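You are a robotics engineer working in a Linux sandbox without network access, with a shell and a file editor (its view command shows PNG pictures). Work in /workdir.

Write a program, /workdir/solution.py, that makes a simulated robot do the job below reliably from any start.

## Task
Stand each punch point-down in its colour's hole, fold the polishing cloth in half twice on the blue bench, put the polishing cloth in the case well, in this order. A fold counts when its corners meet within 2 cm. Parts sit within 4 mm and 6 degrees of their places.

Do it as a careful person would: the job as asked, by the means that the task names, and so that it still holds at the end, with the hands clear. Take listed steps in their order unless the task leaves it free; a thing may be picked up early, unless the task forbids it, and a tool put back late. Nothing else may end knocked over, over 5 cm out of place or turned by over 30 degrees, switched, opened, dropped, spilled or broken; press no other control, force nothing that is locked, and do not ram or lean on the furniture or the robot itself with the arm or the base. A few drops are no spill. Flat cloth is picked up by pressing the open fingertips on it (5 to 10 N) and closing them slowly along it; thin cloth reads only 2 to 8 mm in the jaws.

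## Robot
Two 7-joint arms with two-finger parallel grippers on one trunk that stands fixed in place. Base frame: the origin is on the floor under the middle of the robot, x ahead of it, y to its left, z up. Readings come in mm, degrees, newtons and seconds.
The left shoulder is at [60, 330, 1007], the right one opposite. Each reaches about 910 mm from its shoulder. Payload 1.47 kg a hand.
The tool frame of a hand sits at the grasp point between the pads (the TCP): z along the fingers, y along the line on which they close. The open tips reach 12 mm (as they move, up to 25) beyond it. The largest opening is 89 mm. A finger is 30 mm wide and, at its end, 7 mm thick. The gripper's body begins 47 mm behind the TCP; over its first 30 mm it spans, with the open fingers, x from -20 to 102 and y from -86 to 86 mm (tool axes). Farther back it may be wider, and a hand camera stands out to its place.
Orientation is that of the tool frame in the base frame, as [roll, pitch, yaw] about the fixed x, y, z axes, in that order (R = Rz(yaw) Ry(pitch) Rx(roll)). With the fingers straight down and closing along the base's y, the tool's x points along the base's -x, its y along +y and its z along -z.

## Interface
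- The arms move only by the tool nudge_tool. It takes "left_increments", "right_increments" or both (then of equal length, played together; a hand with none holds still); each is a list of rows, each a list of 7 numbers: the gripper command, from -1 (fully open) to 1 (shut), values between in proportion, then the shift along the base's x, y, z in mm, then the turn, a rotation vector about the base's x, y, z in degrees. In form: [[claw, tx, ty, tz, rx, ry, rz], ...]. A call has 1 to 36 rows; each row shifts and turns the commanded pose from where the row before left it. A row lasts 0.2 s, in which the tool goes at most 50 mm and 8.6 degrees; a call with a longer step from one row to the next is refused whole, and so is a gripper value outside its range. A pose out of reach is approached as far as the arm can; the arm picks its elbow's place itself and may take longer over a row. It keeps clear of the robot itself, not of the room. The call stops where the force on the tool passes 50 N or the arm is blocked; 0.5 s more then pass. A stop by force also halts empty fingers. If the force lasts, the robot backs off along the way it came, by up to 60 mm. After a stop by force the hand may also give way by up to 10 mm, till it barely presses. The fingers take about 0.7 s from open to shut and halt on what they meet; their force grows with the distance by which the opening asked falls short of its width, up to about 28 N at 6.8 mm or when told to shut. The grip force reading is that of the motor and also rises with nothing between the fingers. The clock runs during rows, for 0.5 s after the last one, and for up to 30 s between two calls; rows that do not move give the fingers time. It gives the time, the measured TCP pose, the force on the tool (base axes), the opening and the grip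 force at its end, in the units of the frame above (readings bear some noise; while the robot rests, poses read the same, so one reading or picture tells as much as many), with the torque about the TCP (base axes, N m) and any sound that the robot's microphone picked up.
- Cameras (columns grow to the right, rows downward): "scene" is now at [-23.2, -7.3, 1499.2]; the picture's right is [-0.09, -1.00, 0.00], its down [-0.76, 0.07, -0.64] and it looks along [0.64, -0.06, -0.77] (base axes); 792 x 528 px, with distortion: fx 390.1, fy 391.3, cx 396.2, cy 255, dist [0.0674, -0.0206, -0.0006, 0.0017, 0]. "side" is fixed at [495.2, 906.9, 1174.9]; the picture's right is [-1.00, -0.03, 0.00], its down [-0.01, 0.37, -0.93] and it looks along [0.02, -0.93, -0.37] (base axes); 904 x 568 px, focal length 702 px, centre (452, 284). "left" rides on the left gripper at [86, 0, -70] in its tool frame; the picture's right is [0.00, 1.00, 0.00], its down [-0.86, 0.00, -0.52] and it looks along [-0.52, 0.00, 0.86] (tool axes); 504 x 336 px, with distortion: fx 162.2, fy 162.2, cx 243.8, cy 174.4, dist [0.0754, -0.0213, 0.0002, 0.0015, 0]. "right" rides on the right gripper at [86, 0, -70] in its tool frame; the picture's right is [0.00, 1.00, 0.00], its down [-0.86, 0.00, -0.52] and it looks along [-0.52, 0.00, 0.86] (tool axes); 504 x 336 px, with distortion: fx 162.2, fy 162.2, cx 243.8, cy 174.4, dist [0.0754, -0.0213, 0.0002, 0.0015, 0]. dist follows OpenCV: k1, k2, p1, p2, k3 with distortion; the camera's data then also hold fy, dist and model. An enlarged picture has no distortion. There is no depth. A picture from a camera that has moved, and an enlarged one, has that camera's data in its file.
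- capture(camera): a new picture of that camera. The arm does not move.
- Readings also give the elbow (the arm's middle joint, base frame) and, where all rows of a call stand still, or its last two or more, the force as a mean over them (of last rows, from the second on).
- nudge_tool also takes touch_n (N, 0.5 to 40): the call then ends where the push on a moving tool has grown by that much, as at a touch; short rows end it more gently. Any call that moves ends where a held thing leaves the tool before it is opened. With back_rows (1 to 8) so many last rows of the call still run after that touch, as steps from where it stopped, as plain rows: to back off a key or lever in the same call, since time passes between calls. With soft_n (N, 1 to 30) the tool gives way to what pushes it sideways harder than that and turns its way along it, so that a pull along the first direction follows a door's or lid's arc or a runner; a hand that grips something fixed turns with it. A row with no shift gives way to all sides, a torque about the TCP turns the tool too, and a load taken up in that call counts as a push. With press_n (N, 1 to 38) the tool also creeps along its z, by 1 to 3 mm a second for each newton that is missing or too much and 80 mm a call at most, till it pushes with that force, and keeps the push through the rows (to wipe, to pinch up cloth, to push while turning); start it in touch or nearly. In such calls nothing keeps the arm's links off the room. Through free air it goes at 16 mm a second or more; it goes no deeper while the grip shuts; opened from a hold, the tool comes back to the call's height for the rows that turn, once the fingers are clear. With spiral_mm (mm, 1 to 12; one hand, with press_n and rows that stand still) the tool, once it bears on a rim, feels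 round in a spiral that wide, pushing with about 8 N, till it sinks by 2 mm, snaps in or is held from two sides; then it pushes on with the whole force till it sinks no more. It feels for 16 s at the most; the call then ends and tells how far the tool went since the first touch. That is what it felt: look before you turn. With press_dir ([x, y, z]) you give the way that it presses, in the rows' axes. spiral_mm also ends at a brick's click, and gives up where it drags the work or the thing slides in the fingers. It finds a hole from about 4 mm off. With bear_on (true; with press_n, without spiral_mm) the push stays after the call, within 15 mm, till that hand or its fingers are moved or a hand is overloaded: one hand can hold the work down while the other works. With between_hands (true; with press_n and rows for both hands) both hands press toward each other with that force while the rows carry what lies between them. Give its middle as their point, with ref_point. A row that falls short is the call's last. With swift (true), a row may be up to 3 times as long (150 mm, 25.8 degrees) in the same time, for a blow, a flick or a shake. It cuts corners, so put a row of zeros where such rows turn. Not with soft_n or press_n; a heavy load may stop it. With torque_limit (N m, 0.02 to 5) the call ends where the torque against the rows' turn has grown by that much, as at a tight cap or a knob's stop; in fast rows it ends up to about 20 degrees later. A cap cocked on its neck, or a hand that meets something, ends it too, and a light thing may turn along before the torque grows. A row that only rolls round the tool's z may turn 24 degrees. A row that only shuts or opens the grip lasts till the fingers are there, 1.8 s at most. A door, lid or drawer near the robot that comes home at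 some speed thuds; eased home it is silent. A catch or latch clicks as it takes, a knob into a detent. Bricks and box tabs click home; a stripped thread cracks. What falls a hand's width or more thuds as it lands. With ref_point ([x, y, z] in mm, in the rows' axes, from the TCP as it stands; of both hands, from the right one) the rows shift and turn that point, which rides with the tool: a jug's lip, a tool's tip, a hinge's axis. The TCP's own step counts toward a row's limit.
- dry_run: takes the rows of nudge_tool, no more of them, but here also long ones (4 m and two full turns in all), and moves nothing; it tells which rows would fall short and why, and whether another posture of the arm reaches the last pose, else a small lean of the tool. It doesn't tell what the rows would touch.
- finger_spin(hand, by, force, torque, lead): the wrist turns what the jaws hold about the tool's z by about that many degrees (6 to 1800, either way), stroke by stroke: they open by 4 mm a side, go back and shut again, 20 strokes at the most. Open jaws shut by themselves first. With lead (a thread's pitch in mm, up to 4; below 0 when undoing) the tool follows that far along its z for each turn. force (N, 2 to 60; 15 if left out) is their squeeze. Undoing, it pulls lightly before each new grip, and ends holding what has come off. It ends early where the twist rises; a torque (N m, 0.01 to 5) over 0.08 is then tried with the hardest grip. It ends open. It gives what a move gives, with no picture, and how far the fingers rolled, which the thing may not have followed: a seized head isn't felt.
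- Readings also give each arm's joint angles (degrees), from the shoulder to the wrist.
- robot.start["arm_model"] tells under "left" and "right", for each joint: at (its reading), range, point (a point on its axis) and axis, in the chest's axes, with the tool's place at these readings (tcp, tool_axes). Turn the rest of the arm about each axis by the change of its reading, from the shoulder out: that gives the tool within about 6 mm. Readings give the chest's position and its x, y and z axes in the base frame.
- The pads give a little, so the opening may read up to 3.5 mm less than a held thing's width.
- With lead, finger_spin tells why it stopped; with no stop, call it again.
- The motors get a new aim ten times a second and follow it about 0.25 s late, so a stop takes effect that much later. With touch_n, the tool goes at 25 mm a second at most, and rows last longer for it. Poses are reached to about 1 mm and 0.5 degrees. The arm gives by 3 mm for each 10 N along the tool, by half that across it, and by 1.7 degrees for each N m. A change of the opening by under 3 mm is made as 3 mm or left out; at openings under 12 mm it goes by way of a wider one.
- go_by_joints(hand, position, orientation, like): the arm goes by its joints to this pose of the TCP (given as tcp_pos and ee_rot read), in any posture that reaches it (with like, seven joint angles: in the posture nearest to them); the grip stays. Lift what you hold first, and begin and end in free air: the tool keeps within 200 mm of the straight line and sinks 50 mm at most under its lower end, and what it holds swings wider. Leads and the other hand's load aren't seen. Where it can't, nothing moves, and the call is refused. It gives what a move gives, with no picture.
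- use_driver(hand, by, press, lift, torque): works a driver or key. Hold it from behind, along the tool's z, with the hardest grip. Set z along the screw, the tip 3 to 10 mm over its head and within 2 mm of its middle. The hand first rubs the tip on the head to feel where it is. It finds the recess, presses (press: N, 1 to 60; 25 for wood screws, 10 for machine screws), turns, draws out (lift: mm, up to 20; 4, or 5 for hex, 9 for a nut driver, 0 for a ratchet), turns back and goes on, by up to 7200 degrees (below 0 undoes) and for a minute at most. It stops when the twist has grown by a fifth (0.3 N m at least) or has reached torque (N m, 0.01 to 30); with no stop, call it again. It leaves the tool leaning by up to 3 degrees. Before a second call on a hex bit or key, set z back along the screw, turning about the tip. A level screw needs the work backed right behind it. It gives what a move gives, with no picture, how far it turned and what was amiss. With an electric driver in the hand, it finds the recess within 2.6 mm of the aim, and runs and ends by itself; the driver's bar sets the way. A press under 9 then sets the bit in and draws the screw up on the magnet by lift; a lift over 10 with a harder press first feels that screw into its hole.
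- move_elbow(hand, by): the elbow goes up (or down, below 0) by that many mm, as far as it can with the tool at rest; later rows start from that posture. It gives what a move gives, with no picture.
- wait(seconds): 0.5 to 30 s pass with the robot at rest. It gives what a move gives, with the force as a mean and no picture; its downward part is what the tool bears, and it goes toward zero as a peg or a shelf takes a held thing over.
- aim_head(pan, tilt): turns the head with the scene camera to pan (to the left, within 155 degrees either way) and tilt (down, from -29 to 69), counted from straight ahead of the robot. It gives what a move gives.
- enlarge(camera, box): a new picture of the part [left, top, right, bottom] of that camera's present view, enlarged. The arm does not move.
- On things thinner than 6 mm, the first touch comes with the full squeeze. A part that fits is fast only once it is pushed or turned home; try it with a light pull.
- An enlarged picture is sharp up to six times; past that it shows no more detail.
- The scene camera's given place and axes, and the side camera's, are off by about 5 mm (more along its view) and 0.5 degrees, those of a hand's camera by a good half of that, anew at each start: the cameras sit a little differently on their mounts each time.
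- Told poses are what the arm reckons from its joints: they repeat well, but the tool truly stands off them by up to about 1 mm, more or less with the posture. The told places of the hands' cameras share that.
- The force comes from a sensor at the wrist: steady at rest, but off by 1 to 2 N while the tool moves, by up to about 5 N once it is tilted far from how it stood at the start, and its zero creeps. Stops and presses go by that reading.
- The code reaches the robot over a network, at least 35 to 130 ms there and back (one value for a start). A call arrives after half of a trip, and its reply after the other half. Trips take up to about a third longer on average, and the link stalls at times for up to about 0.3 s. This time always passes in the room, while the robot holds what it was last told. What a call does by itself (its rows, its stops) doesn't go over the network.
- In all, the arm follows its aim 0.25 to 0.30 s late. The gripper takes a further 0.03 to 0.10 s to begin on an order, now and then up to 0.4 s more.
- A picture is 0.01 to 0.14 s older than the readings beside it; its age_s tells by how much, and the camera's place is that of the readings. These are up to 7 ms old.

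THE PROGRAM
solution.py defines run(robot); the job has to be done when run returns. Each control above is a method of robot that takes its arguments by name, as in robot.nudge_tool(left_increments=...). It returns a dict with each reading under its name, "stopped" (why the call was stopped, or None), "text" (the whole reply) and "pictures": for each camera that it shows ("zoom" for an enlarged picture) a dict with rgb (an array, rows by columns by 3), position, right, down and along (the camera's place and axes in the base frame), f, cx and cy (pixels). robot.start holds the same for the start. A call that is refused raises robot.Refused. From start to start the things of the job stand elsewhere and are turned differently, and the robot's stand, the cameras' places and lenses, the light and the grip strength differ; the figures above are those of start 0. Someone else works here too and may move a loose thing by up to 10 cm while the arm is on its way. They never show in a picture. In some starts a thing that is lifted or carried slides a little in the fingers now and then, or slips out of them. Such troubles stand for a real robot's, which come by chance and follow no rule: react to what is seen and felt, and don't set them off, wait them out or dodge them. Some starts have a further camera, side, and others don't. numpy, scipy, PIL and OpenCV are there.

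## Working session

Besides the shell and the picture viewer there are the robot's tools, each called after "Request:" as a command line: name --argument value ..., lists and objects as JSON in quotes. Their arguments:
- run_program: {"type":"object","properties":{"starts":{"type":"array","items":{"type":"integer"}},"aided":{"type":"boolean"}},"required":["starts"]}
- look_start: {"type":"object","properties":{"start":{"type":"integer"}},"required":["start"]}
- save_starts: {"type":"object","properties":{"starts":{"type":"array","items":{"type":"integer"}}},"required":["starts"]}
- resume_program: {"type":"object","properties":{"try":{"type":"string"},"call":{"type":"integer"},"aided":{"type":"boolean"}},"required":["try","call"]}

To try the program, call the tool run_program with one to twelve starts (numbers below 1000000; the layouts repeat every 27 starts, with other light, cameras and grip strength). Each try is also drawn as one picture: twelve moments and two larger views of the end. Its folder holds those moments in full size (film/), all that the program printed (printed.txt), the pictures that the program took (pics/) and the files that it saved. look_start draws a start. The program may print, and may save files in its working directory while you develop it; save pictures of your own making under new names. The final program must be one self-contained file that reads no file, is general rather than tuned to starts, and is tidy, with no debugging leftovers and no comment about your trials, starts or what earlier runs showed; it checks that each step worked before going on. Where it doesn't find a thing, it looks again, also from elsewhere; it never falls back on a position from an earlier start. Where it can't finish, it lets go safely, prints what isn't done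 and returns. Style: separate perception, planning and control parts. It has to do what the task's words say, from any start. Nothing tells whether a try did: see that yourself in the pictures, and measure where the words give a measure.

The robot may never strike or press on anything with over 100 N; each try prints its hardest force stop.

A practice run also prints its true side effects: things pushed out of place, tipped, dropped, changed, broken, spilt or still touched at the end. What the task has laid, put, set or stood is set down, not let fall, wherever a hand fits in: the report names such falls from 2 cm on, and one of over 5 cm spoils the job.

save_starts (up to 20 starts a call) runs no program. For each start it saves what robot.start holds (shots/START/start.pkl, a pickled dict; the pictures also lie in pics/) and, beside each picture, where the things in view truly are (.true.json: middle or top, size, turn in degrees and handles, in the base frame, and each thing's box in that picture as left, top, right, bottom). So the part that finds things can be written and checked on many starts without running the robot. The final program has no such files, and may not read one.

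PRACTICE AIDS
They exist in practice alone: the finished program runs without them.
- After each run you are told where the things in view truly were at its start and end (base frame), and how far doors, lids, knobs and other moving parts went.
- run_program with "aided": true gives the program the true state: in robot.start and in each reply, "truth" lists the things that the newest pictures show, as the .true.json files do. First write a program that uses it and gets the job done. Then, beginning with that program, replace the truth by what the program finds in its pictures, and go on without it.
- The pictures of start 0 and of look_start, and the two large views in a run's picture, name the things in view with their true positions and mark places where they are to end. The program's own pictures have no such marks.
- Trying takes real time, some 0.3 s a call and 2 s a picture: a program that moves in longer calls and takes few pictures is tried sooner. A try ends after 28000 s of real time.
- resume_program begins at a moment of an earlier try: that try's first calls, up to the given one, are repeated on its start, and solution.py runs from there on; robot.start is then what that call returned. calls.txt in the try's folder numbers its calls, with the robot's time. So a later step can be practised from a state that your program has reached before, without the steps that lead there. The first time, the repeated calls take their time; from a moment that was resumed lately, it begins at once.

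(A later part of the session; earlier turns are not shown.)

```bash
cd /workdir; cat > /tmp/a.py <<'E'
import pickle, json, numpy as np, glob
from PIL import Image
for s in range(40):
    d=pickle.load(open(f'shots/{s}/start.pkl','rb'))
    T={}
    for f in glob.glob(f'shots/{s}/pics/*.true.json'):
        for t in json.load(open(f))['things']: T[t['name']]=t
    print('==',s,list(d['pictures']),d['left_tcp_pos'],d['right_tcp_pos'],d['head pan, tilt'],d['chest position'])
    for n,t in T.items():
        if 'punch' in n: continue
        print('   ',{k:v for k,v in t.items() if k not in('box','corners')})
    P=[(n.split()[0],t['centre'],t['size'][2]) for n,t in T.items() if 'punch' in n]
    print('   ',len(P),P[0],P[-1], [t['yaw'] for n,t in T.items() if 'punch' in n][0])
E
python3 /tmp/a.py | head -c 29000
```

```text
== 0 ['scene', 'right', 'left', 'side'] [423.7, 186.7, 1037.8] [458.9, -657.8, 1098.0] [-5.3, 50.1] [0.1, -0.2, 1006.8]
    {'name': 'gift case', 'centre': [584.0, 55.0, 771.0], 'size': [296.0, 232.0, 62.0], 'yaw': -21.0, 'tilt': 0, 'foot_top_z': [740.0, 802.0]}
    {'name': 'polishing cloth', 'centre': [578.0, 357.0, 756.0], 'top_z': 791.0, 'own_corners': [[617.0, 404.0, 741.0], [651.0, 302.0, 760.0], [620.0, 237.0, 741.0], [488.0, 411.0, 741.0]], 'lies_open': 0.36}
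    {'name': 'blue bench', 'top': [755.0, 150.0, 740.0], 'size': [1560.0, 810.0], 'yaw': -90.0}
    {'name': 'case well', 'top': [577.0, 37.0, 746.0], 'size': [282.0, 180.0], 'yaw': -21.0}
    9 ('white', [702.0, -238.0, 802.0], 112.0) ('black', [610.0, -229.0, 818.0], 144.0) -95.0
== 1 ['scene', 'right', 'left', 'side'] [444.2, 129.1, 1057.5] [562.8, -318.1, 1002.4] [-1.5, 51.2] [-0.0, 0.1, 1006.7]
    {'name': 'gift case', 'centre': [700.0, -64.0, 771.0], 'size': [296.0, 232.0, 62.0], 'yaw': -178.0, 'tilt': 0, 'foot_top_z': [740.0, 802.0]}
    {'name': 'polishing cloth', 'centre': [505.0, 218.0, 756.0], 'top_z': 792.0, 'own_corners': [[506.0, 284.0, 741.0], [586.0, 242.0, 741.0], [605.0, 127.0, 741.0], [384.0, 217.0, 741.0]], 'lies_open': 0.38}
    {'name': 'blue bench', 'top': [755.0, 50.0, 740.0], 'size': [1560.0, 810.0], 'yaw': -90.0}
    {'name': 'case well', 'top': [699.0, -45.0, 746.0], 'size': [282.0, 180.0], 'yaw': -178.0}
    {'name': 'tempering block', 'centre': [503.0, -372.0, 771.0], 'size': [300.0, 50.0, 62.0], 'yaw': -6.0, 'tilt': 0, 'foot_top_z': [740.0, 802.0]}
    9 ('white', [533.0, -375.0, 802.0], 112.0) ('black', [441.0, -365.0, 818.0], 144.0) -96.0
== 2 ['scene', 'right', 'left', 'side'] [449.3, 113.2, 1017.0] [333.0, -623.7, 1091.2] [-10.4, 51.4] [0.0, 0.1, 1006.9]
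    {'name': 'gift case', 'centre': [633.0, -26.0, 771.0], 'size': [296.0, 232.0, 62.0], 'yaw': 60.0, 'tilt': 0, 'foot_top_z': [740.0, 802.0]}
    {'name': 'polishing cloth', 'centre': [595.0, 313.0, 755.0], 'top_z': 789.0, 'own_corners': [[589.0, 382.0, 743.0], [674.0, 358.0, 743.0], [694.0, 243.0, 741.0], [455.0, 275.0, 741.0]], 'lies_open': 0.39}
    {'name': 'blue bench', 'top': [755.0, 100.0, 740.0], 'size': [1560.0, 810.0], 'yaw': -90.0}
    {'name': 'case well', 'top': [649.0, -36.0, 746.0], 'size': [282.0, 180.0], 'yaw': 60.0}
    9 ('white', [584.0, -312.0, 802.0], 112.0) ('black', [491.0, -312.0, 818.0], 144.0) -90.0
== 3 ['scene', 'right', 'left', 'side'] [445.6, 125.5, 1011.2] [305.5, -646.6, 1103.9] [-9.0, 40.8] [-0.0, 0.1, 1007.0]
    {'name': 'gift case', 'centre': [640.0, -72.0, 771.0], 'size': [296.0, 232.0, 62.0], 'yaw': 76.0, 'tilt': 0, 'foot_top_z': [740.0, 802.0]}
    {'name': 'polishing cloth', 'centre': [538.0, 262.0, 760.0], 'top_z': 789.0, 'own_corners': [[563.0, 316.0, 741.0], [599.0, 234.0, 776.0], [597.0, 149.0, 741.0], [429.0, 305.0, 741.0]], 'lies_open': 0.34}
    {'name': 'blue bench', 'top': [805.0, 50.0, 740.0], 'size': [1560.0, 810.0], 'yaw': -90.0}
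    {'name': 'case well', 'top': [658.0, -77.0, 746.0], 'size': [282.0, 180.0], 'yaw': 76.0}
    9 ('white', [606.0, -349.0, 802.0], 112.0) ('black', [514.0, -365.0, 818.0], 144.0) -80.0
== 4 ['scene', 'right', 'left', 'side'] [446.5, 122.6, 1058.2] [322.5, -633.0, 1071.2] [-10.6, 50.4] [-0.1, -0.1, 1006.9]
    {'name': 'gift case', 'centre': [707.0, -45.0, 771.0], 'size': [296.0, 232.0, 62.0], 'yaw': 172.0, 'tilt': 0, 'foot_top_z': [740.0, 802.0]}
    {'name': 'polishing cloth', 'centre': [552.0, 258.0, 757.0], 'top_z': 801.0, 'own_corners': [[582.0, 327.0, 741.0], [636.0, 254.0, 741.0], [591.0, 130.0, 741.0], [428.0, 316.0, 741.0]], 'lies_open': 0.39}
    {'name': 'blue bench', 'top': [755.0, 100.0, 740.0], 'size': [1560.0, 810.0], 'yaw': -90.0}
    {'name': 'case well', 'top': [710.0, -27.0, 746.0], 'size': [282.0, 180.0], 'yaw': 172.0}
    9 ('white', [610.0, -322.0, 802.0], 112.0) ('black', [517.0, -323.0, 818.0], 144.0) -90.0
== 5 ['scene', 'right', 'left', 'side'] [438.0, 151.6, 1066.6] [326.2, -629.2, 1020.0] [-9.5, 51.8] [0.1, -0.0, 1007.2]
    {'name': 'gift case', 'centre': [673.0, -53.0, 771.0], 'size': [296.0, 232.0, 62.0], 'yaw': -103.0, 'tilt': 0, 'foot_top_z': [740.0, 802.0]}
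    {'name': 'polishing cloth', 'centre': [555.0, 295.0, 756.0], 'top_z': 794.0, 'own_corners': [[577.0, 334.0, 741.0], [636.0, 249.0, 757.0], [625.0, 195.0, 741.0], [484.0, 318.0, 742.0]], 'lies_open': 0.35}
    {'name': 'blue bench', 'top': [805.0, 100.0, 740.0], 'size': [1560.0, 810.0], 'yaw': -90.0}
    {'name': 'case well', 'top': [655.0, -49.0, 746.0], 'size': [282.0, 180.0], 'yaw': -103.0}
    9 ('white', [599.0, -333.0, 802.0], 112.0) ('black', [508.0, -312.0, 818.0], 144.0) -103.0
== 6 ['scene', 'right', 'left', 'side'] [418.4, 197.6, 1078.2] [376.1, -575.5, 1088.0] [-0.8, 51.5] [0.1, 0.0, 1006.9]
    {'name': 'gift case', 'centre': [690.0, 84.0, 771.0], 'size': [296.0, 232.0, 62.0], 'yaw': 170.0, 'tilt': 0, 'foot_top_z': [740.0, 802.0]}
    {'name': 'polishing cloth', 'centre': [549.0, 434.0, 755.0], 'top_z': 792.0, 'own_corners': [[576.0, 501.0, 741.0], [627.0, 430.0, 741.0], [592.0, 311.0, 741.0], [461.0, 472.0, 741.0]], 'lies_open': 0.38}
    {'name': 'blue bench', 'top': [755.0, 200.0, 740.0], 'size': [1560.0, 810.0], 'yaw': -90.0}
    {'name': 'case well', 'top': [693.0, 103.0, 746.0], 'size': [282.0, 180.0], 'yaw': 170.0}
    9 ('white', [685.0, -225.0, 802.0], 112.0) ('black', [596.0, -199.0, 818.0], 144.0) -106.0
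== 7 ['scene', 'right', 'left', 'side'] [485.2, 225.3, 1001.2] [418.5, -198.3, 1068.6] [-4.5, 51.1] [0.0, 0.3, 1007.0]
    {'name': 'gift case', 'centre': [696.0, 9.0, 771.0], 'size': [296.0, 232.0, 62.0], 'yaw': 66.0, 'tilt': 0, 'foot_top_z': [740.0, 802.0]}
    {'name': 'polishing cloth', 'centre': [580.0, 359.0, 758.0], 'top_z': 796.0, 'own_corners': [[605.0, 430.0, 741.0], [689.0, 337.0, 754.0], [635.0, 257.0, 741.0], [503.0, 365.0, 743.0]], 'lies_open': 0.37}
    {'name': 'blue bench', 'top': [755.0, 150.0, 740.0], 'size': [1560.0, 810.0], 'yaw': -90.0}
    {'name': 'case well', 'top': [713.0, 1.0, 746.0], 'size': [282.0, 180.0], 'yaw': 66.0}
    {'name': 'tempering block', 'centre': [548.0, -252.0, 771.0], 'size': [300.0, 50.0, 62.0], 'yaw': 10.0, 'tilt': 0, 'foot_top_z': [740.0, 802.0]}
    9 ('white', [578.0, -247.0, 802.0], 112.0) ('black', [487.0, -262.0, 818.0], 144.0) -80.0
== 8 ['scene', 'right', 'left', 'side'] [372.9, 119.8, 1085.2] [476.8, -349.2, 1042.5] [-3.9, 45.6] [0.2, -0.1, 1007.0]
    {'name': 'gift case', 'centre': [686.0, -80.0, 771.0], 'size': [296.0, 232.0, 62.0], 'yaw': 92.0, 'tilt': 0, 'foot_top_z': [740.0, 802.0]}
    {'name': 'polishing cloth', 'centre': [677.0, 242.0, 758.0], 'top_z': 798.0, 'own_corners': [[698.0, 310.0, 741.0], [770.0, 245.0, 741.0], [744.0, 148.0, 744.0], [597.0, 285.0, 741.0]], 'lies_open': 0.35}
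    {'name': 'blue bench', 'top': [855.0, 50.0, 740.0], 'size': [1560.0, 810.0], 'yaw': -90.0}
    {'name': 'case well', 'top': [705.0, -79.0, 746.0], 'size': [282.0, 180.0], 'yaw': 92.0}
    {'name': 'tempering block', 'centre': [707.0, -385.0, 771.0], 'size': [300.0, 50.0, 62.0], 'yaw': 10.0, 'tilt': 0, 'foot_top_z': [740.0, 802.0]}
    9 ('white', [738.0, -380.0, 802.0], 112.0) ('black', [646.0, -395.0, 818.0], 144.0) -80.0
== 9 ['scene', 'right', 'left', 'side'] [452.0, 100.4, 1029.0] [299.8, -650.9, 1097.3] [0.8, 50.5] [0.0, 0.1, 1007.0]
    {'name': 'gift case', 'centre': [708.0, -91.0, 771.0], 'size': [296.0, 232.0, 62.0], 'yaw': 104.0, 'tilt': 0, 'foot_top_z': [740.0, 802.0]}
    {'name': 'polishing cloth', 'centre': [548.0, 296.0, 756.0], 'top_z': 795.0, 'own_corners': [[582.0, 341.0, 744.0], [643.0, 271.0, 745.0], [597.0, 206.0, 741.0], [403.0, 345.0, 741.0]], 'lies_open': 0.39}
    {'name': 'blue bench', 'top': [805.0, 50.0, 740.0], 'size': [1560.0, 810.0], 'yaw': -90.0}
    {'name': 'case well', 'top': [727.0, -86.0, 746.0], 'size': [282.0, 180.0], 'yaw': 104.0}
    9 ('white', [627.0, -393.0, 802.0], 112.0) ('black', [536.0, -378.0, 818.0], 144.0) -100.0
== 10 ['scene', 'right', 'left', 'side'] [385.4, 67.7, 1093.5] [286.9, -660.2, 1020.9] [-3.5, 51.0] [0.0, -0.0, 1007.1]
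    {'name': 'gift case', 'centre': [736.0, -103.0, 771.0], 'size': [296.0, 232.0, 62.0], 'yaw': 33.0, 'tilt': 0, 'foot_top_z': [740.0, 802.0]}
    {'name': 'polishing cloth', 'centre': [514.0, 234.0, 755.0], 'top_z': 786.0, 'own_corners': [[527.0, 286.0, 742.0], [600.0, 268.0, 742.0], [607.0, 159.0, 741.0], [376.0, 210.0, 741.0]], 'lies_open': 0.4}
    {'name': 'blue bench', 'top': [755.0, 0.0, 740.0], 'size': [1560.0, 810.0], 'yaw': -90.0}
    {'name': 'case well', 'top': [746.0, -119.0, 746.0], 'size': [282.0, 180.0], 'yaw': 33.0}
    9 ('white', [686.0, -450.0, 802.0], 112.0) ('black', [598.0, -421.0, 818.0], 144.0) -108.0
== 11 ['scene', 'right', 'left', 'side'] [436.7, 153.2, 994.2] [317.1, -637.0, 1041.3] [-13.1, 56.7] [-0.0, -0.0, 1007.0]
    {'name': 'gift case', 'centre': [682.0, -45.0, 771.0], 'size': [296.0, 232.0, 62.0], 'yaw': -19.0, 'tilt': 0, 'foot_top_z': [740.0, 802.0]}
    {'name': 'polishing cloth', 'centre': [444.0, 318.0, 754.0], 'top_z': 790.0, 'own_corners': [[483.0, 384.0, 741.0], [532.0, 310.0, 741.0], [490.0, 206.0, 741.0], [294.0, 366.0, 741.0]], 'lies_open': 0.42}
    {'name': 'blue bench', 'top': [655.0, 50.0, 740.0], 'size': [1560.0, 810.0], 'yaw': -90.0}
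    {'name': 'case well', 'top': [676.0, -63.0, 746.0], 'size': [282.0, 180.0], 'yaw': -19.0}
    9 ('white', [537.0, -319.0, 802.0], 112.0) ('black', [446.0, -337.0, 818.0], 144.0) -79.0
== 12 ['scene', 'right', 'left', 'side'] [422.2, 189.6, 1085.3] [453.5, -664.1, 1043.5] [-4.4, 51.5] [-0.1, -0.2, 1006.9]
    {'name': 'gift case', 'centre': [699.0, 48.0, 771.0], 'size': [296.0, 232.0, 62.0], 'yaw': 85.0, 'tilt': 0, 'foot_top_z': [740.0, 802.0]}
    {'name': 'polishing cloth', 'centre': [531.0, 357.0, 756.0], 'top_z': 799.0, 'own_corners': [[546.0, 413.0, 743.0], [599.0, 345.0, 773.0], [601.0, 250.0, 741.0], [418.0, 369.0, 741.0]], 'lies_open': 0.37}
    {'name': 'blue bench', 'top': [805.0, 150.0, 740.0], 'size': [1560.0, 810.0], 'yaw': -90.0}
    {'name': 'case well', 'top': [718.0, 46.0, 746.0], 'size': [282.0, 180.0], 'yaw': 85.0}
    9 ('white', [587.0, -244.0, 802.0], 112.0) ('black', [495.0, -228.0, 818.0], 144.0) -100.0
== 13 ['scene', 'right', 'left', 'side'] [370.2, 127.3, 1078.5] [326.0, -629.6, 1103.7] [-10.5, 54.2] [-0.1, -0.1, 1006.9]
    {'name': 'gift case', 'centre': [618.0, -22.0, 771.0], 'size': [296.0, 232.0, 62.0], 'yaw': -153.0, 'tilt': 0, 'foot_top_z': [740.0, 802.0]}
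    {'name': 'polishing cloth', 'centre': [495.0, 351.0, 756.0], 'top_z': 797.0, 'own_corners': [[502.0, 414.0, 741.0], [569.0, 338.0, 778.0], [574.0, 257.0, 741.0], [359.0, 352.0, 741.0]], 'lies_open': 0.38}
    {'name': 'blue bench', 'top': [755.0, 100.0, 740.0], 'size': [1560.0, 810.0], 'yaw': -90.0}
    {'name': 'case well', 'top': [610.0, -5.0, 746.0], 'size': [282.0, 180.0], 'yaw': -153.0}
    9 ('white', [628.0, -340.0, 802.0], 112.0) ('black', [538.0, -316.0, 818.0], 144.0) -105.0
== 14 ['scene', 'right', 'left', 'side'] [444.5, 130.1, 1057.6] [576.7, -303.7, 1015.9] [-14.4, 54.9] [0.1, -0.1, 1007.0]
    {'name': 'gift case', 'centre': [624.0, -90.0, 771.0], 'size': [296.0, 232.0, 62.0], 'yaw': -47.0, 'tilt': 0, 'foot_top_z': [740.0, 802.0]}
    {'name': 'polishing cloth', 'centre': [402.0, 262.0, 758.0], 'top_z': 799.0, 'own_corners': [[421.0, 325.0, 741.0], [490.0, 266.0, 741.0], [453.0, 147.0, 741.0], [271.0, 290.0, 740.0]], 'lies_open': 0.37}
    {'name': 'blue bench', 'top': [705.0, 50.0, 740.0], 'size': [1560.0, 810.0], 'yaw': -90.0}
    {'name': 'case well', 'top': [610.0, -103.0, 746.0], 'size': [282.0, 180.0], 'yaw': -47.0}
    {'name': 'tempering block', 'centre': [600.0, -405.0, 771.0], 'size': [300.0, 50.0, 62.0], 'yaw': -22.0, 'tilt': 0, 'foot_top_z': [740.0, 802.0]}
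    9 ('white', [628.0, -417.0, 802.0], 112.0) ('black', [542.0, -382.0, 818.0], 144.0) -112.0
== 15 ['scene', 'right', 'left', 'side'] [377.4, 103.6, 1091.7] [340.8, -615.7, 1011.6] [-5.7, 52.2] [0.0, -0.2, 1007.0]
    {'name': 'gift case', 'centre': [594.0, 2.0, 771.0], 'size': [296.0, 232.0, 62.0], 'yaw': 172.0, 'tilt': 0, 'foot_top_z': [740.0, 802.0]}
    {'name': 'polishing cloth', 'centre': [478.0, 325.0, 758.0], 'top_z': 797.0, 'own_corners': [[505.0, 393.0, 742.0], [584.0, 325.0, 753.0], [535.0, 239.0, 749.0], [368.0, 356.0, 741.0]], 'lies_open': 0.37}
    {'name': 'blue bench', 'top': [755.0, 150.0, 740.0], 'size': [1560.0, 810.0], 'yaw': -90.0}
    {'name': 'case well', 'top': [596.0, 21.0, 746.0], 'size': [282.0, 180.0], 'yaw': 172.0}
    9 ('white', [614.0, -276.0, 802.0], 112.0) ('black', [526.0, -304.0, 818.0], 144.0) -72.0
== 16 ['scene', 'right', 'left', 'side'] [446.0, 123.9, 1029.1] [306.9, -645.2, 1021.5] [-3.6, 49.8] [0.2, 0.1, 1007.0]
    {'name': 'gift case', 'centre': [697.0, -49.0, 771.0], 'size': [296.0, 232.0, 62.0], 'yaw': -169.0, 'tilt': 0, 'foot_top_z': [740.0, 802.0]}
    {'name': 'polishing cloth', 'centre': [531.0, 209.0, 756.0], 'top_z': 783.0, 'own_corners': [[541.0, 264.0, 741.0], [602.0, 203.0, 773.0], [623.0, 123.0, 741.0], [427.0, 215.0, 741.0]], 'lies_open': 0.37}
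    {'name': 'blue bench', 'top': [805.0, 50.0, 740.0], 'size': [1560.0, 810.0], 'yaw': -90.0}
    {'name': 'case well', 'top': [693.0, -31.0, 746.0], 'size': [282.0, 180.0], 'yaw': -169.0}
    9 ('white', [671.0, -369.0, 802.0], 112.0) ('black', [579.0, -371.0, 818.0], 144.0) -89.0
== 17 ['scene', 'right', 'left', 'side'] [453.5, 92.3, 1010.9] [475.8, -310.4, 1046.5] [2.4, 50.4] [0.0, -0.1, 1007.1]
    {'name': 'gift case', 'centre': [741.0, -128.0, 771.0], 'size': [296.0, 232.0, 62.0], 'yaw': 45.0, 'tilt': 0, 'foot_top_z': [740.0, 802.0]}
    {'name': 'polishing cloth', 'centre': [546.0, 232.0, 758.0], 'top_z': 799.0, 'own_corners': [[581.0, 288.0, 741.0], [625.0, 206.0, 741.0], [599.0, 118.0, 741.0], [446.0, 297.0, 741.0]], 'lies_open': 0.36}
    {'name': 'blue bench', 'top': [755.0, 50.0, 740.0], 'size': [1560.0, 810.0], 'yaw': -90.0}
    {'name': 'case well', 'top': [754.0, -141.0, 746.0], 'size': [282.0, 180.0], 'yaw': 45.0}
    {'name': 'tempering block', 'centre': [588.0, -389.0, 771.0], 'size': [300.0, 50.0, 62.0], 'yaw': -2.0, 'tilt': 0, 'foot_top_z': [740.0, 802.0]}
    9 ('white', [619.0, -390.0, 802.0], 112.0) ('black', [526.0, -387.0, 818.0], 144.0) -92.0
== 18 ['scene', 'right', 'left', 'side'] [411.1, 212.9, 1078.9] [467.3, -646.9, 1053.7] [-7.5, 49.7] [-0.0, 0.0, 1006.9]
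    {'name': 'gift case', 'centre': [661.0, 57.0, 771.0], 'size': [296.0, 232.0, 62.0], 'yaw': 162.0, 'tilt': 0, 'foot_top_z': [740.0, 802.0]}
    {'name': 'polishing cloth', 'centre': [565.0, 397.0, 758.0], 'top_z': 793.0, 'own_corners': [[581.0, 464.0, 741.0], [662.0, 376.0, 743.0], [608.0, 273.0, 741.0], [481.0, 456.0, 741.0]], 'lies_open': 0.36}
    {'name': 'blue bench', 'top': [755.0, 150.0, 740.0], 'size': [1560.0, 810.0], 'yaw': -90.0}
    {'name': 'case well', 'top': [666.0, 75.0, 746.0], 'size': [282.0, 180.0], 'yaw': 162.0}
    9 ('white', [637.0, -163.0, 802.0], 112.0) ('black', [545.0, -152.0, 818.0], 144.0) -97.0
== 19 ['scene', 'right', 'left', 'side'] [407.4, 219.1, 1061.3] [430.0, -171.9, 1034.1] [-4.0, 52.4] [0.0, 0.0, 1006.9]
    {'name': 'gift case', 'centre': [571.0, 83.0, 771.0], 'size': [296.0, 232.0, 62.0], 'yaw': 8.0, 'tilt': 0, 'foot_top_z': [740.0, 802.0]}
    {'name': 'polishing cloth', 'centre': [519.0, 358.0, 756.0], 'top_z': 794.0, 'own_corners': [[518.0, 440.0, 741.0], [608.0, 388.0, 742.0], [606.0, 273.0, 741.0], [386.0, 326.0, 741.0]], 'lies_open': 0.38}
    {'name': 'blue bench', 'top': [705.0, 150.0, 740.0], 'size': [1560.0, 810.0], 'yaw': -90.0}
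    {'name': 'case well', 'top': [574.0, 65.0, 746.0], 'size': [282.0, 180.0], 'yaw': 8.0}
    {'name': 'tempering block', 'centre': [477.0, -225.0, 771.0], 'size': [300.0, 50.0, 62.0], 'yaw': 7.0, 'tilt': 0, 'foot_top_z': [740.0, 802.0]}
    9 ('white', [508.0, -221.0, 802.0], 112.0) ('black', [416.0, -232.0, 818.0], 144.0) -83.0
== 20 ['scene', 'right', 'left', 'side'] [365.5, 139.7, 1086.2] [353.8, -602.4, 1084.8] [-9.2, 51.7] [-0.1, -0.2, 1007.1]
    {'name': 'gift case', 'centre': [682.0, 99.0, 771.0], 'size': [296.0, 232.0, 62.0], 'yaw': 179.0, 'tilt': 0, 'foot_top_z': [740.0, 802.0]}
    {'name': 'polishing cloth', 'centre': [476.0, 340.0, 757.0], 'top_z': 794.0, 'own_corners': [[487.0, 404.0, 741.0], [545.0, 340.0, 775.0], [561.0, 267.0, 741.0], [382.0, 345.0, 741.0]], 'lies_open': 0.34}
    {'name': 'blue bench', 'top': [755.0, 150.0, 740.0], 'size': [1560.0, 810.0], 'yaw': -90.0}
    {'name': 'case well', 'top': [682.0, 118.0, 746.0], 'size': [282.0, 180.0], 'yaw': 179.0}
    9 ('white', [699.0, -288.0, 802.0], 112.0) ('black', [610.0, -313.0, 818.0], 144.0) -74.0
== 21 ['scene', 'right', 'left', 'side'] [368.9, 131.3, 1078.0] [339.0, -617.4, 1011.1] [-8.5, 50.9] [-0.0, 0.0, 1007.2]
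    {'name': 'gift case', 'centre': [616.0, -22.0, 771.0], 'size': [296.0, 232.0, 62.0], 'yaw': 134.0, 'tilt': 0, 'foot_top_z': [740.0, 802.0]}
    {'name': 'polishing cloth', 'centre': [542.0, 345.0, 756.0], 'top_z': 794.0, 'own_corners': [[575.0, 407.0, 741.0], [622.0, 341.0, 741.0], [567.0, 210.0, 741.0], [467.0, 394.0, 741.0]], 'lies_open': 0.39}
    {'name': 'blue bench', 'top': [755.0, 150.0, 740.0], 'size': [1560.0, 810.0], 'yaw': -90.0}
    {'name': 'case well', 'top': [630.0, -9.0, 746.0], 'size': [282.0, 180.0], 'yaw': 134.0}
    9 ('white', [636.0, -292.0, 802.0], 112.0) ('black', [543.0, -299.0, 818.0], 144.0) -86.0
== 22 ['scene', 'right', 'left', 'side'] [446.4, 121.8, 1057.7] [314.9, -639.0, 1014.1] [-11.1, 51.2] [0.0, -0.1, 1007.1]
    {'name': 'gift case', 'centre': [612.0, -59.0, 771.0], 'size': [296.0, 232.0, 62.0], 'yaw': 169.0, 'tilt': 0, 'foot_top_z': [740.0, 802.0]}
    {'name': 'polishing cloth', 'centre': [512.0, 340.0, 757.0], 'top_z': 797.0, 'own_corners': [[541.0, 395.0, 741.0], [592.0, 323.0, 741.0], [553.0, 214.0, 741.0], [430.0, 397.0, 741.0]], 'lies_open': 0.37}
    {'name': 'blue bench', 'top': [755.0, 100.0, 740.0], 'size': [1560.0, 810.0], 'yaw': -90.0}
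    {'name': 'case well', 'top': [616.0, -40.0, 746.0], 'size': [282.0, 180.0], 'yaw': 169.0}
    9 ('white', [635.0, -317.0, 802.0], 112.0) ('black', [546.0, -345.0, 818.0], 144.0) -72.0
== 23 ['scene', 'right', 'left', 'side'] [379.1, 99.6, 1065.7] [300.1, -650.6, 1072.4] [-0.5, 51.2] [-0.1, 0.0, 1006.9]
    {'name': 'gift case', 'centre': [660.0, -62.0, 771.0], 'size': [296.0, 232.0, 62.0], 'yaw': 48.0, 'tilt': 0, 'foot_top_z': [740.0, 802.0]}
    {'name': 'polishing cloth', 'centre': [550.0, 266.0, 757.0], 'top_z': 797.0, 'own_corners': [[588.0, 322.0, 741.0], [630.0, 243.0, 741.0], [591.0, 150.0, 741.0], [437.0, 306.0, 741.0]], 'lies_open': 0.33}
    {'name': 'blue bench', 'top': [755.0, 50.0, 740.0], 'size': [1560.0, 810.0], 'yaw': -90.0}
    {'name': 'case well', 'top': [674.0, -75.0, 746.0], 'size': [282.0, 180.0], 'yaw': 48.0}
    9 ('white', [656.0, -381.0, 802.0], 112.0) ('black', [572.0, -420.0, 818.0], 144.0) -65.0
== 24 ['scene', 'right', 'left', 'side'] [376.0, 110.6, 1070.9] [298.8, -651.7, 1061.4] [0.8, 51.6] [-0.1, -0.0, 1006.9]
    {'name': 'gift case', 'centre': [610.0, -115.0, 771.0], 'size': [296.0, 232.0, 62.0], 'yaw': -24.0, 'tilt': 0, 'foot_top_z': [740.0, 802.0]}
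    {'name': 'polishing cloth', 'centre': [484.0, 274.0, 757.0], 'top_z': 795.0, 'own_corners': [[504.0, 336.0, 741.0], [562.0, 279.0, 741.0], [539.0, 152.0, 741.0], [378.0, 323.0, 741.0]], 'lies_open': 0.36}
    {'name': 'blue bench', 'top': [755.0, 50.0, 740.0], 'size': [1560.0, 810.0], 'yaw': -90.0}
    {'name': 'case well', 'top': [602.0, -133.0, 746.0], 'size': [282.0, 180.0], 'yaw': -24.0}
    9 ('white', [650.0, -374.0, 802.0], 112.0) ('black', [558.0, -381.0, 818.0], 144.0) -85.0
== 25 ['scene', 'right', 'left', 'side'] [492.9, 111.5, 1050.1] [279.6, -665.1, 1057.1] [-5.5, 51.9] [0.1, 0.1, 1007.1]
    {'name': 'gift case', 'centre': [706.0, -107.0, 771.0], 'size': [296.0, 232.0, 62.0], 'yaw': 171.0, 'tilt': 0, 'foot_top_z': [740.0, 802.0]}
    {'name': 'polishing cloth', 'centre': [511.0, 237.0, 756.0], 'top_z': 795.0, 'own_corners': [[524.0, 301.0, 741.0], [593.0, 264.0, 741.0], [593.0, 129.0, 741.0], [354.0, 241.0, 741.0]], 'lies_open': 0.43}
    {'name': 'blue bench', 'top': [755.0, 0.0, 740.0], 'size': [1560.0, 810.0], 'yaw': -90.0}
    {'name': 'case well', 'top': [709.0, -88.0, 746.0], 'size': [282.0, 180.0], 'yaw': 171.0}
    9 ('white', [628.0, -401.0, 802.0], 112.0) ('black', [535.0, -404.0, 818.0], 144.0) -88.0
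== 26 ['scene', 'right', 'left', 'side'] [438.5, 148.7, 1016.2] [332.7, -623.4, 1043.9] [-9.3, 51.8] [0.0, -0.1, 1007.1]
    {'name': 'gift case', 'centre': [638.0, -37.0, 771.0], 'size': [296.0, 232.0, 62.0], 'yaw': -125.0, 'tilt': 0, 'foot_top_z': [740.0, 802.0]}
    {'name': 'polishing cloth', 'centre': [548.0, 299.0, 759.0], 'top_z': 792.0, 'own_corners': [[544.0, 366.0, 741.0], [618.0, 337.0, 757.0], [624.0, 197.0, 741.0], [468.0, 305.0, 741.0]], 'lies_open': 0.33}
    {'name': 'blue bench', 'top': [755.0, 100.0, 740.0], 'size': [1560.0, 810.0], 'yaw': -90.0}
    {'name': 'case well', 'top': [622.0, -26.0, 746.0], 'size': [282.0, 180.0], 'yaw': -125.0}
    9 ('white', [604.0, -287.0, 802.0], 112.0) ('black', [512.0, -283.0, 818.0], 144.0) -93.0
== 27 ['scene', 'right', 'left', 'side'] [467.9, 258.0, 1018.0] [459.3, -657.4, 1052.4] [-6.3, 50.3] [-0.2, 0.0, 1007.0]
    {'name': 'gift case', 'centre': [584.0, 55.0, 771.0], 'size': [296.0, 232.0, 62.0], 'yaw': -21.0, 'tilt': 0, 'foot_top_z': [740.0, 802.0]}
    {'name': 'polishing cloth', 'centre': [578.0, 357.0, 756.0], 'top_z': 791.0, 'own_corners': [[617.0, 404.0, 741.0], [651.0, 302.0, 760.0], [620.0, 237.0, 741.0], [488.0, 411.0, 741.0]], 'lies_open': 0.36}
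    {'name': 'blue bench', 'top': [755.0, 150.0, 740.0], 'size': [1560.0, 810.0], 'yaw': -90.0}
    {'name': 'case well', 'top': [577.0, 37.0, 746.0], 'size': [282.0, 180.0], 'yaw': -21.0}
    9 ('white', [702.0, -238.0, 802.0], 112.0) ('black', [610.0, -229.0, 818.0], 144.0) -95.0
== 28 ['scene', 'right', 'left', 'side'] [379.9, 94.6, 1077.0] [516.0, -346.9, 1021.8] [-3.0, 51.3] [0.1, -0.0, 1007.0]
    {'name': 'gift case', 'centre': [700.0, -64.0, 771.0], 'size': [296.0, 232.0, 62.0], 'yaw': -178.0, 'tilt': 0, 'foot_top_z': [740.0, 802.0]}
    {'name': 'polishing cloth', 'centre': [505.0, 218.0, 756.0], 'top_z': 792.0, 'own_corners': [[506.0, 284.0, 741.0], [586.0, 242.0, 741.0], [605.0, 127.0, 741.0], [384.0, 217.0, 741.0]], 'lies_open': 0.38}
    {'name': 'blue bench', 'top': [755.0, 50.0, 740.0], 'size': [1560.0, 810.0], 'yaw': -90.0}
    {'name': 'case well', 'top': [699.0, -45.0, 746.0], 'size': [282.0, 180.0], 'yaw': -178.0}
    {'name': 'tempering block', 'centre': [503.0, -372.0, 771.0], 'size': [300.0, 50.0, 62.0], 'yaw': -6.0, 'tilt': 0, 'foot_top_z': [740.0, 802.0]}
    9 ('white', [533.0, -375.0, 802.0], 112.0) ('black', [441.0, -365.0, 818.0], 144.0) -96.0
== 29 ['scene', 'right', 'left', 'side'] [425.3, 182.6, 1040.2] [416.1, -203.7, 1088.2] [-10.5, 50.1] [-0.2, 0.1, 1006.9]
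    {'name': 'gift case', 'centre': [633.0, -26.0, 771.0], 'size': [296.0, 232.0, 62.0], 'yaw': 60.0, 'tilt': 0, 'foot_top_z': [740.0, 802.0]}
    {'name': 'polishing cloth', 'centre': [595.0, 313.0, 755.0], 'top_z': 789.0, 'own_corners': [[589.0, 382.0, 743.0], [674.0, 358.0, 743.0], [694.0, 243.0, 741.0], [455.0, 275.0, 741.0]], 'lies_open': 0.39}
    {'name': 'blue bench', 'top': [755.0, 100.0, 740.0], 'size': [1560.0, 810.0], 'yaw': -90.0}
    {'name': 'case well', 'top': [649.0, -36.0, 746.0], 'size': [282.0, 180.0], 'yaw': 60.0}
    {'name': 'tempering block', 'centre': [553.0, -312.0, 771.0], 'size': [300.0, 50.0, 62.0], 'yaw': 0.0, 'tilt': 0, 'foot_top_z': [740.0, 802.0]}
    9 ('white', [584.0, -312.0, 802.0], 112.0) ('black', [491.0, -312.0, 818.0], 144.0) -90.0
== 30 ['scene', 'right', 'left', 'side'] [451.0, 104.6, 997.2] [306.3, -646.0, 1010.8] [-7.5, 51.6] [-0.2, 0.1, 1007.0]
    {'name': 'gift case', 'centre': [640.0, -72.0, 771.0], 'size': [296.0, 232.0, 62.0], 'yaw': 76.0, 'tilt': 0, 'foot_top_z': [740.0, 802.0]}
    {'name': 'polishing cloth', 'centre': [538.0, 262.0, 760.0], 'top_z': 789.0, 'own_corners': [[563.0, 316.0, 741.0], [599.0, 234.0, 776.0], [597.0, 149.0, 741.0], [429.0, 305.0, 741.0]], 'lies_open': 0.34}
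    {'name': 'blue bench', 'top': [805.0, 50.0, 740.0], 'size': [1560.0, 810.0], 'yaw': -90.0}
    {'name': 'case well', 'top': [658.0, -77.0, 746.0], 'size': [282.0, 180.0], 'yaw': 76.0}
    9 ('white', [606.0, -349.0, 802.0], 112.0) ('black', [514.0, -365.0, 818.0], 144.0) -80.0
== 31 ['scene', 'right', 'left', 'side'] [382.2, 85.8, 1064.5] [321.2, -633.1, 1040.4] [-10.6, 42.8] [-0.0, -0.1, 1007.0]
    {'name': 'gift case', 'centre': [707.0, -45.0, 771.0], 'size': [296.0, 232.0, 62.0], 'yaw': 172.0, 'tilt': 0, 'foot_top_z': [740.0, 802.0]}
    {'name': 'polishing cloth', 'centre': [552.0, 258.0, 757.0], 'top_z': 801.0, 'own_corners': [[582.0, 327.0, 741.0], [636.0, 254.0, 741.0], [591.0, 130.0, 741.0], [428.0, 316.0, 741.0]], 'lies_open': 0.39}
    {'name': 'blue bench', 'top': [755.0, 100.0, 740.0], 'size': [1560.0, 810.0], 'yaw': -90.0}
    {'name': 'case well', 'top': [710.0, -27.0, 746.0], 'size': [282.0, 180.0], 'yaw': 172.0}
    9 ('white', [610.0, -322.0, 802.0], 112.0) ('black', [517.0, -323.0, 818.0], 144.0) -90.0
== 32 ['scene', 'right', 'left', 'side'] [378.0, 102.5, 1091.1] [326.2, -629.2, 1017.2] [-7.2, 50.3] [0.0, 0.1, 1006.9]
    {'name': 'gift case', 'centre': [673.0, -53.0, 771.0], 'size': [296.0, 232.0, 62.0], 'yaw': -103.0, 'tilt': 0, 'foot_top_z': [740.0, 802.0]}
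    {'name': 'polishing cloth', 'centre': [555.0, 295.0, 756.0], 'top_z': 794.0, 'own_corners': [[577.0, 334.0, 741.0], [636.0, 249.0, 757.0], [625.0, 195.0, 741.0], [484.0, 318.0, 742.0]], 'lies_open': 0.35}
    {'name': 'blue bench', 'top': [805.0, 100.0, 740.0], 'size': [1560.0, 810.0], 'yaw': -90.0}
    {'name': 'case well', 'top': [655.0, -49.0, 746.0], 'size': [282.0, 180.0], 'yaw': -103.0}
    9 ('white', [599.0, -333.0, 802.0], 112.0) ('black', [508.0, -312.0, 818.0], 144.0) -103.0
== 33 ['scene', 'right', 'left', 'side'] [392.8, 244.9, 1092.7] [376.3, -575.6, 1101.1] [-2.9, 50.0] [-0.2, 0.0, 1006.9]
    {'name': 'gift case', 'centre': [690.0, 84.0, 771.0], 'size': [296.0, 232.0, 62.0], 'yaw': 170.0, 'tilt': 0, 'foot_top_z': [740.0, 802.0]}
    {'name': 'polishing cloth', 'centre': [549.0, 434.0, 755.0], 'top_z': 792.0, 'own_corners': [[576.0, 501.0, 741.0], [627.0, 430.0, 741.0], [592.0, 311.0, 741.0], [461.0, 472.0, 741.0]], 'lies_open': 0.38}
    {'name': 'blue bench', 'top': [755.0, 200.0, 740.0], 'size': [1560.0, 810.0], 'yaw': -90.0}
    {'name': 'case well', 'top': [693.0, 103.0, 746.0], 'size': [282.0, 180.0], 'yaw': 170.0}
    9 ('white', [685.0, -225.0, 802.0], 112.0) ('black', [596.0, -199.0, 818.0], 144.0) -106.0
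== 34 ['scene', 'right', 'left', 'side'] [421.6, 190.7, 1041.8] [436.4, -154.3, 1068.4] [-6.7, 50.7] [-0.1, -0.0, 1007.0]
    {'name': 'gift case', 'centre': [696.0, 9.0, 771.0], 'size': [296.0, 232.0, 62.0], 'yaw': 66.0, 'tilt': 0, 'foot_top_z': [740.0, 802.0]}
    {'name': 'polishing cloth', 'centre': [580.0, 359.0, 758.0], 'top_z': 796.0, 'own_corners': [[605.0, 430.0, 741.0], [689.0, 337.0, 754.0], [635.0, 257.0, 741.0], [503.0, 365.0, 743.0]], 'lies_open': 0.37}
    {'name': 'blue bench', 'top': [755.0, 150.0, 740.0], 'size': [1560.0, 810.0], 'yaw': -90.0}
    {'name': 'case well', 'top': [713.0, 1.0, 746.0], 'size': [282.0, 180.0], 'yaw': 66.0}
    {'name': 'tempering block', 'centre': [548.0, -252.0, 771.0], 'size': [300.0, 50.0, 62.0], 'yaw': 10.0, 'tilt': 0, 'foot_top_z': [740.0, 802.0]}
    9 ('white', [578.0, -247.0, 802.0], 112.0) ('black', [487.0, -262.0, 818.0], 144.0) -80.0
== 35 ['scene', 'right', 'left', 'side'] [458.0, 67.4, 1014.8] [304.3, -647.2, 1096.3] [-6.4, 40.8] [0.1, -0.1, 1007.0]
    {'name': 'gift case', 'centre': [686.0, -80.0, 771.0], 'size': [296.0, 232.0, 62.0], 'yaw': 92.0, 'tilt': 0, 'foot_top_z': [740.0, 802.0]}
    {'name': 'polishing cloth', 'centre': [677.0, 242.0, 758.0], 'top_z': 798.0, 'own_corners': [[698.0, 310.0, 741.0], [770.0, 245.0, 741.0], [744.0, 148.0, 744.0], [597.0, 285.0, 741.0]], 'lies_open': 0.35}
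    {'name': 'blue bench', 'top': [855.0, 50.0, 740.0], 'size': [1560.0, 810.0], 'yaw': -90.0}
    {'name': 'case well', 'top': [705.0, -79.0, 746.0], 'size': [282.0, 180.0], 'yaw': 92.0}
    9 ('white', [738.0, -380.0, 802.0], 112.0) ('black', [646.0, -395.0, 818.0], 144.0) -80.0
== 36 ['scene', 'right', 'left', 'side'] [372.3, 122.6, 1080.5] [299.6, -650.9, 1012.9] [1.2, 50.8] [-0.0, 0.1, 1007.1]
    {'name': 'gift case', 'centre': [708.0, -91.0, 771.0], 'size': [296.0, 232.0, 62.0], 'yaw': 104.0, 'tilt': 0, 'foot_top_z': [740.0, 802.0]}
    {'name': 'polishing cloth', 'centre': [548.0, 296.0, 756.0], 'top_z': 795.0, 'own_corners': [[582.0, 341.0, 744.0], [643.0, 271.0, 745.0], [597.0, 206.0, 741.
```

```bash
cd /workdir; mkdir -p v; cat > /tmp/b.py <<'E'
import pickle, numpy as np
from PIL import Image, ImageDraw
for g in range(3):
    W=Image.new('RGB',(660*3,440*3))
    for i in range(9):
        s=g*9+i
        d=pickle.load(open(f'shots/{s}/start.pkl','rb'))
        im=Image.fromarray(d['pictures']['scene']['rgb']).resize((660,440))
        ImageDraw.Draw(im).text((5,5),str(s),fill=(255,0,0))
        W.paste(im,(660*(i%3),440*(i//3)))
    W.save(f'v/sheet{g}.png')
E
python3 /tmp/b.py
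```

```text
(no output)
```

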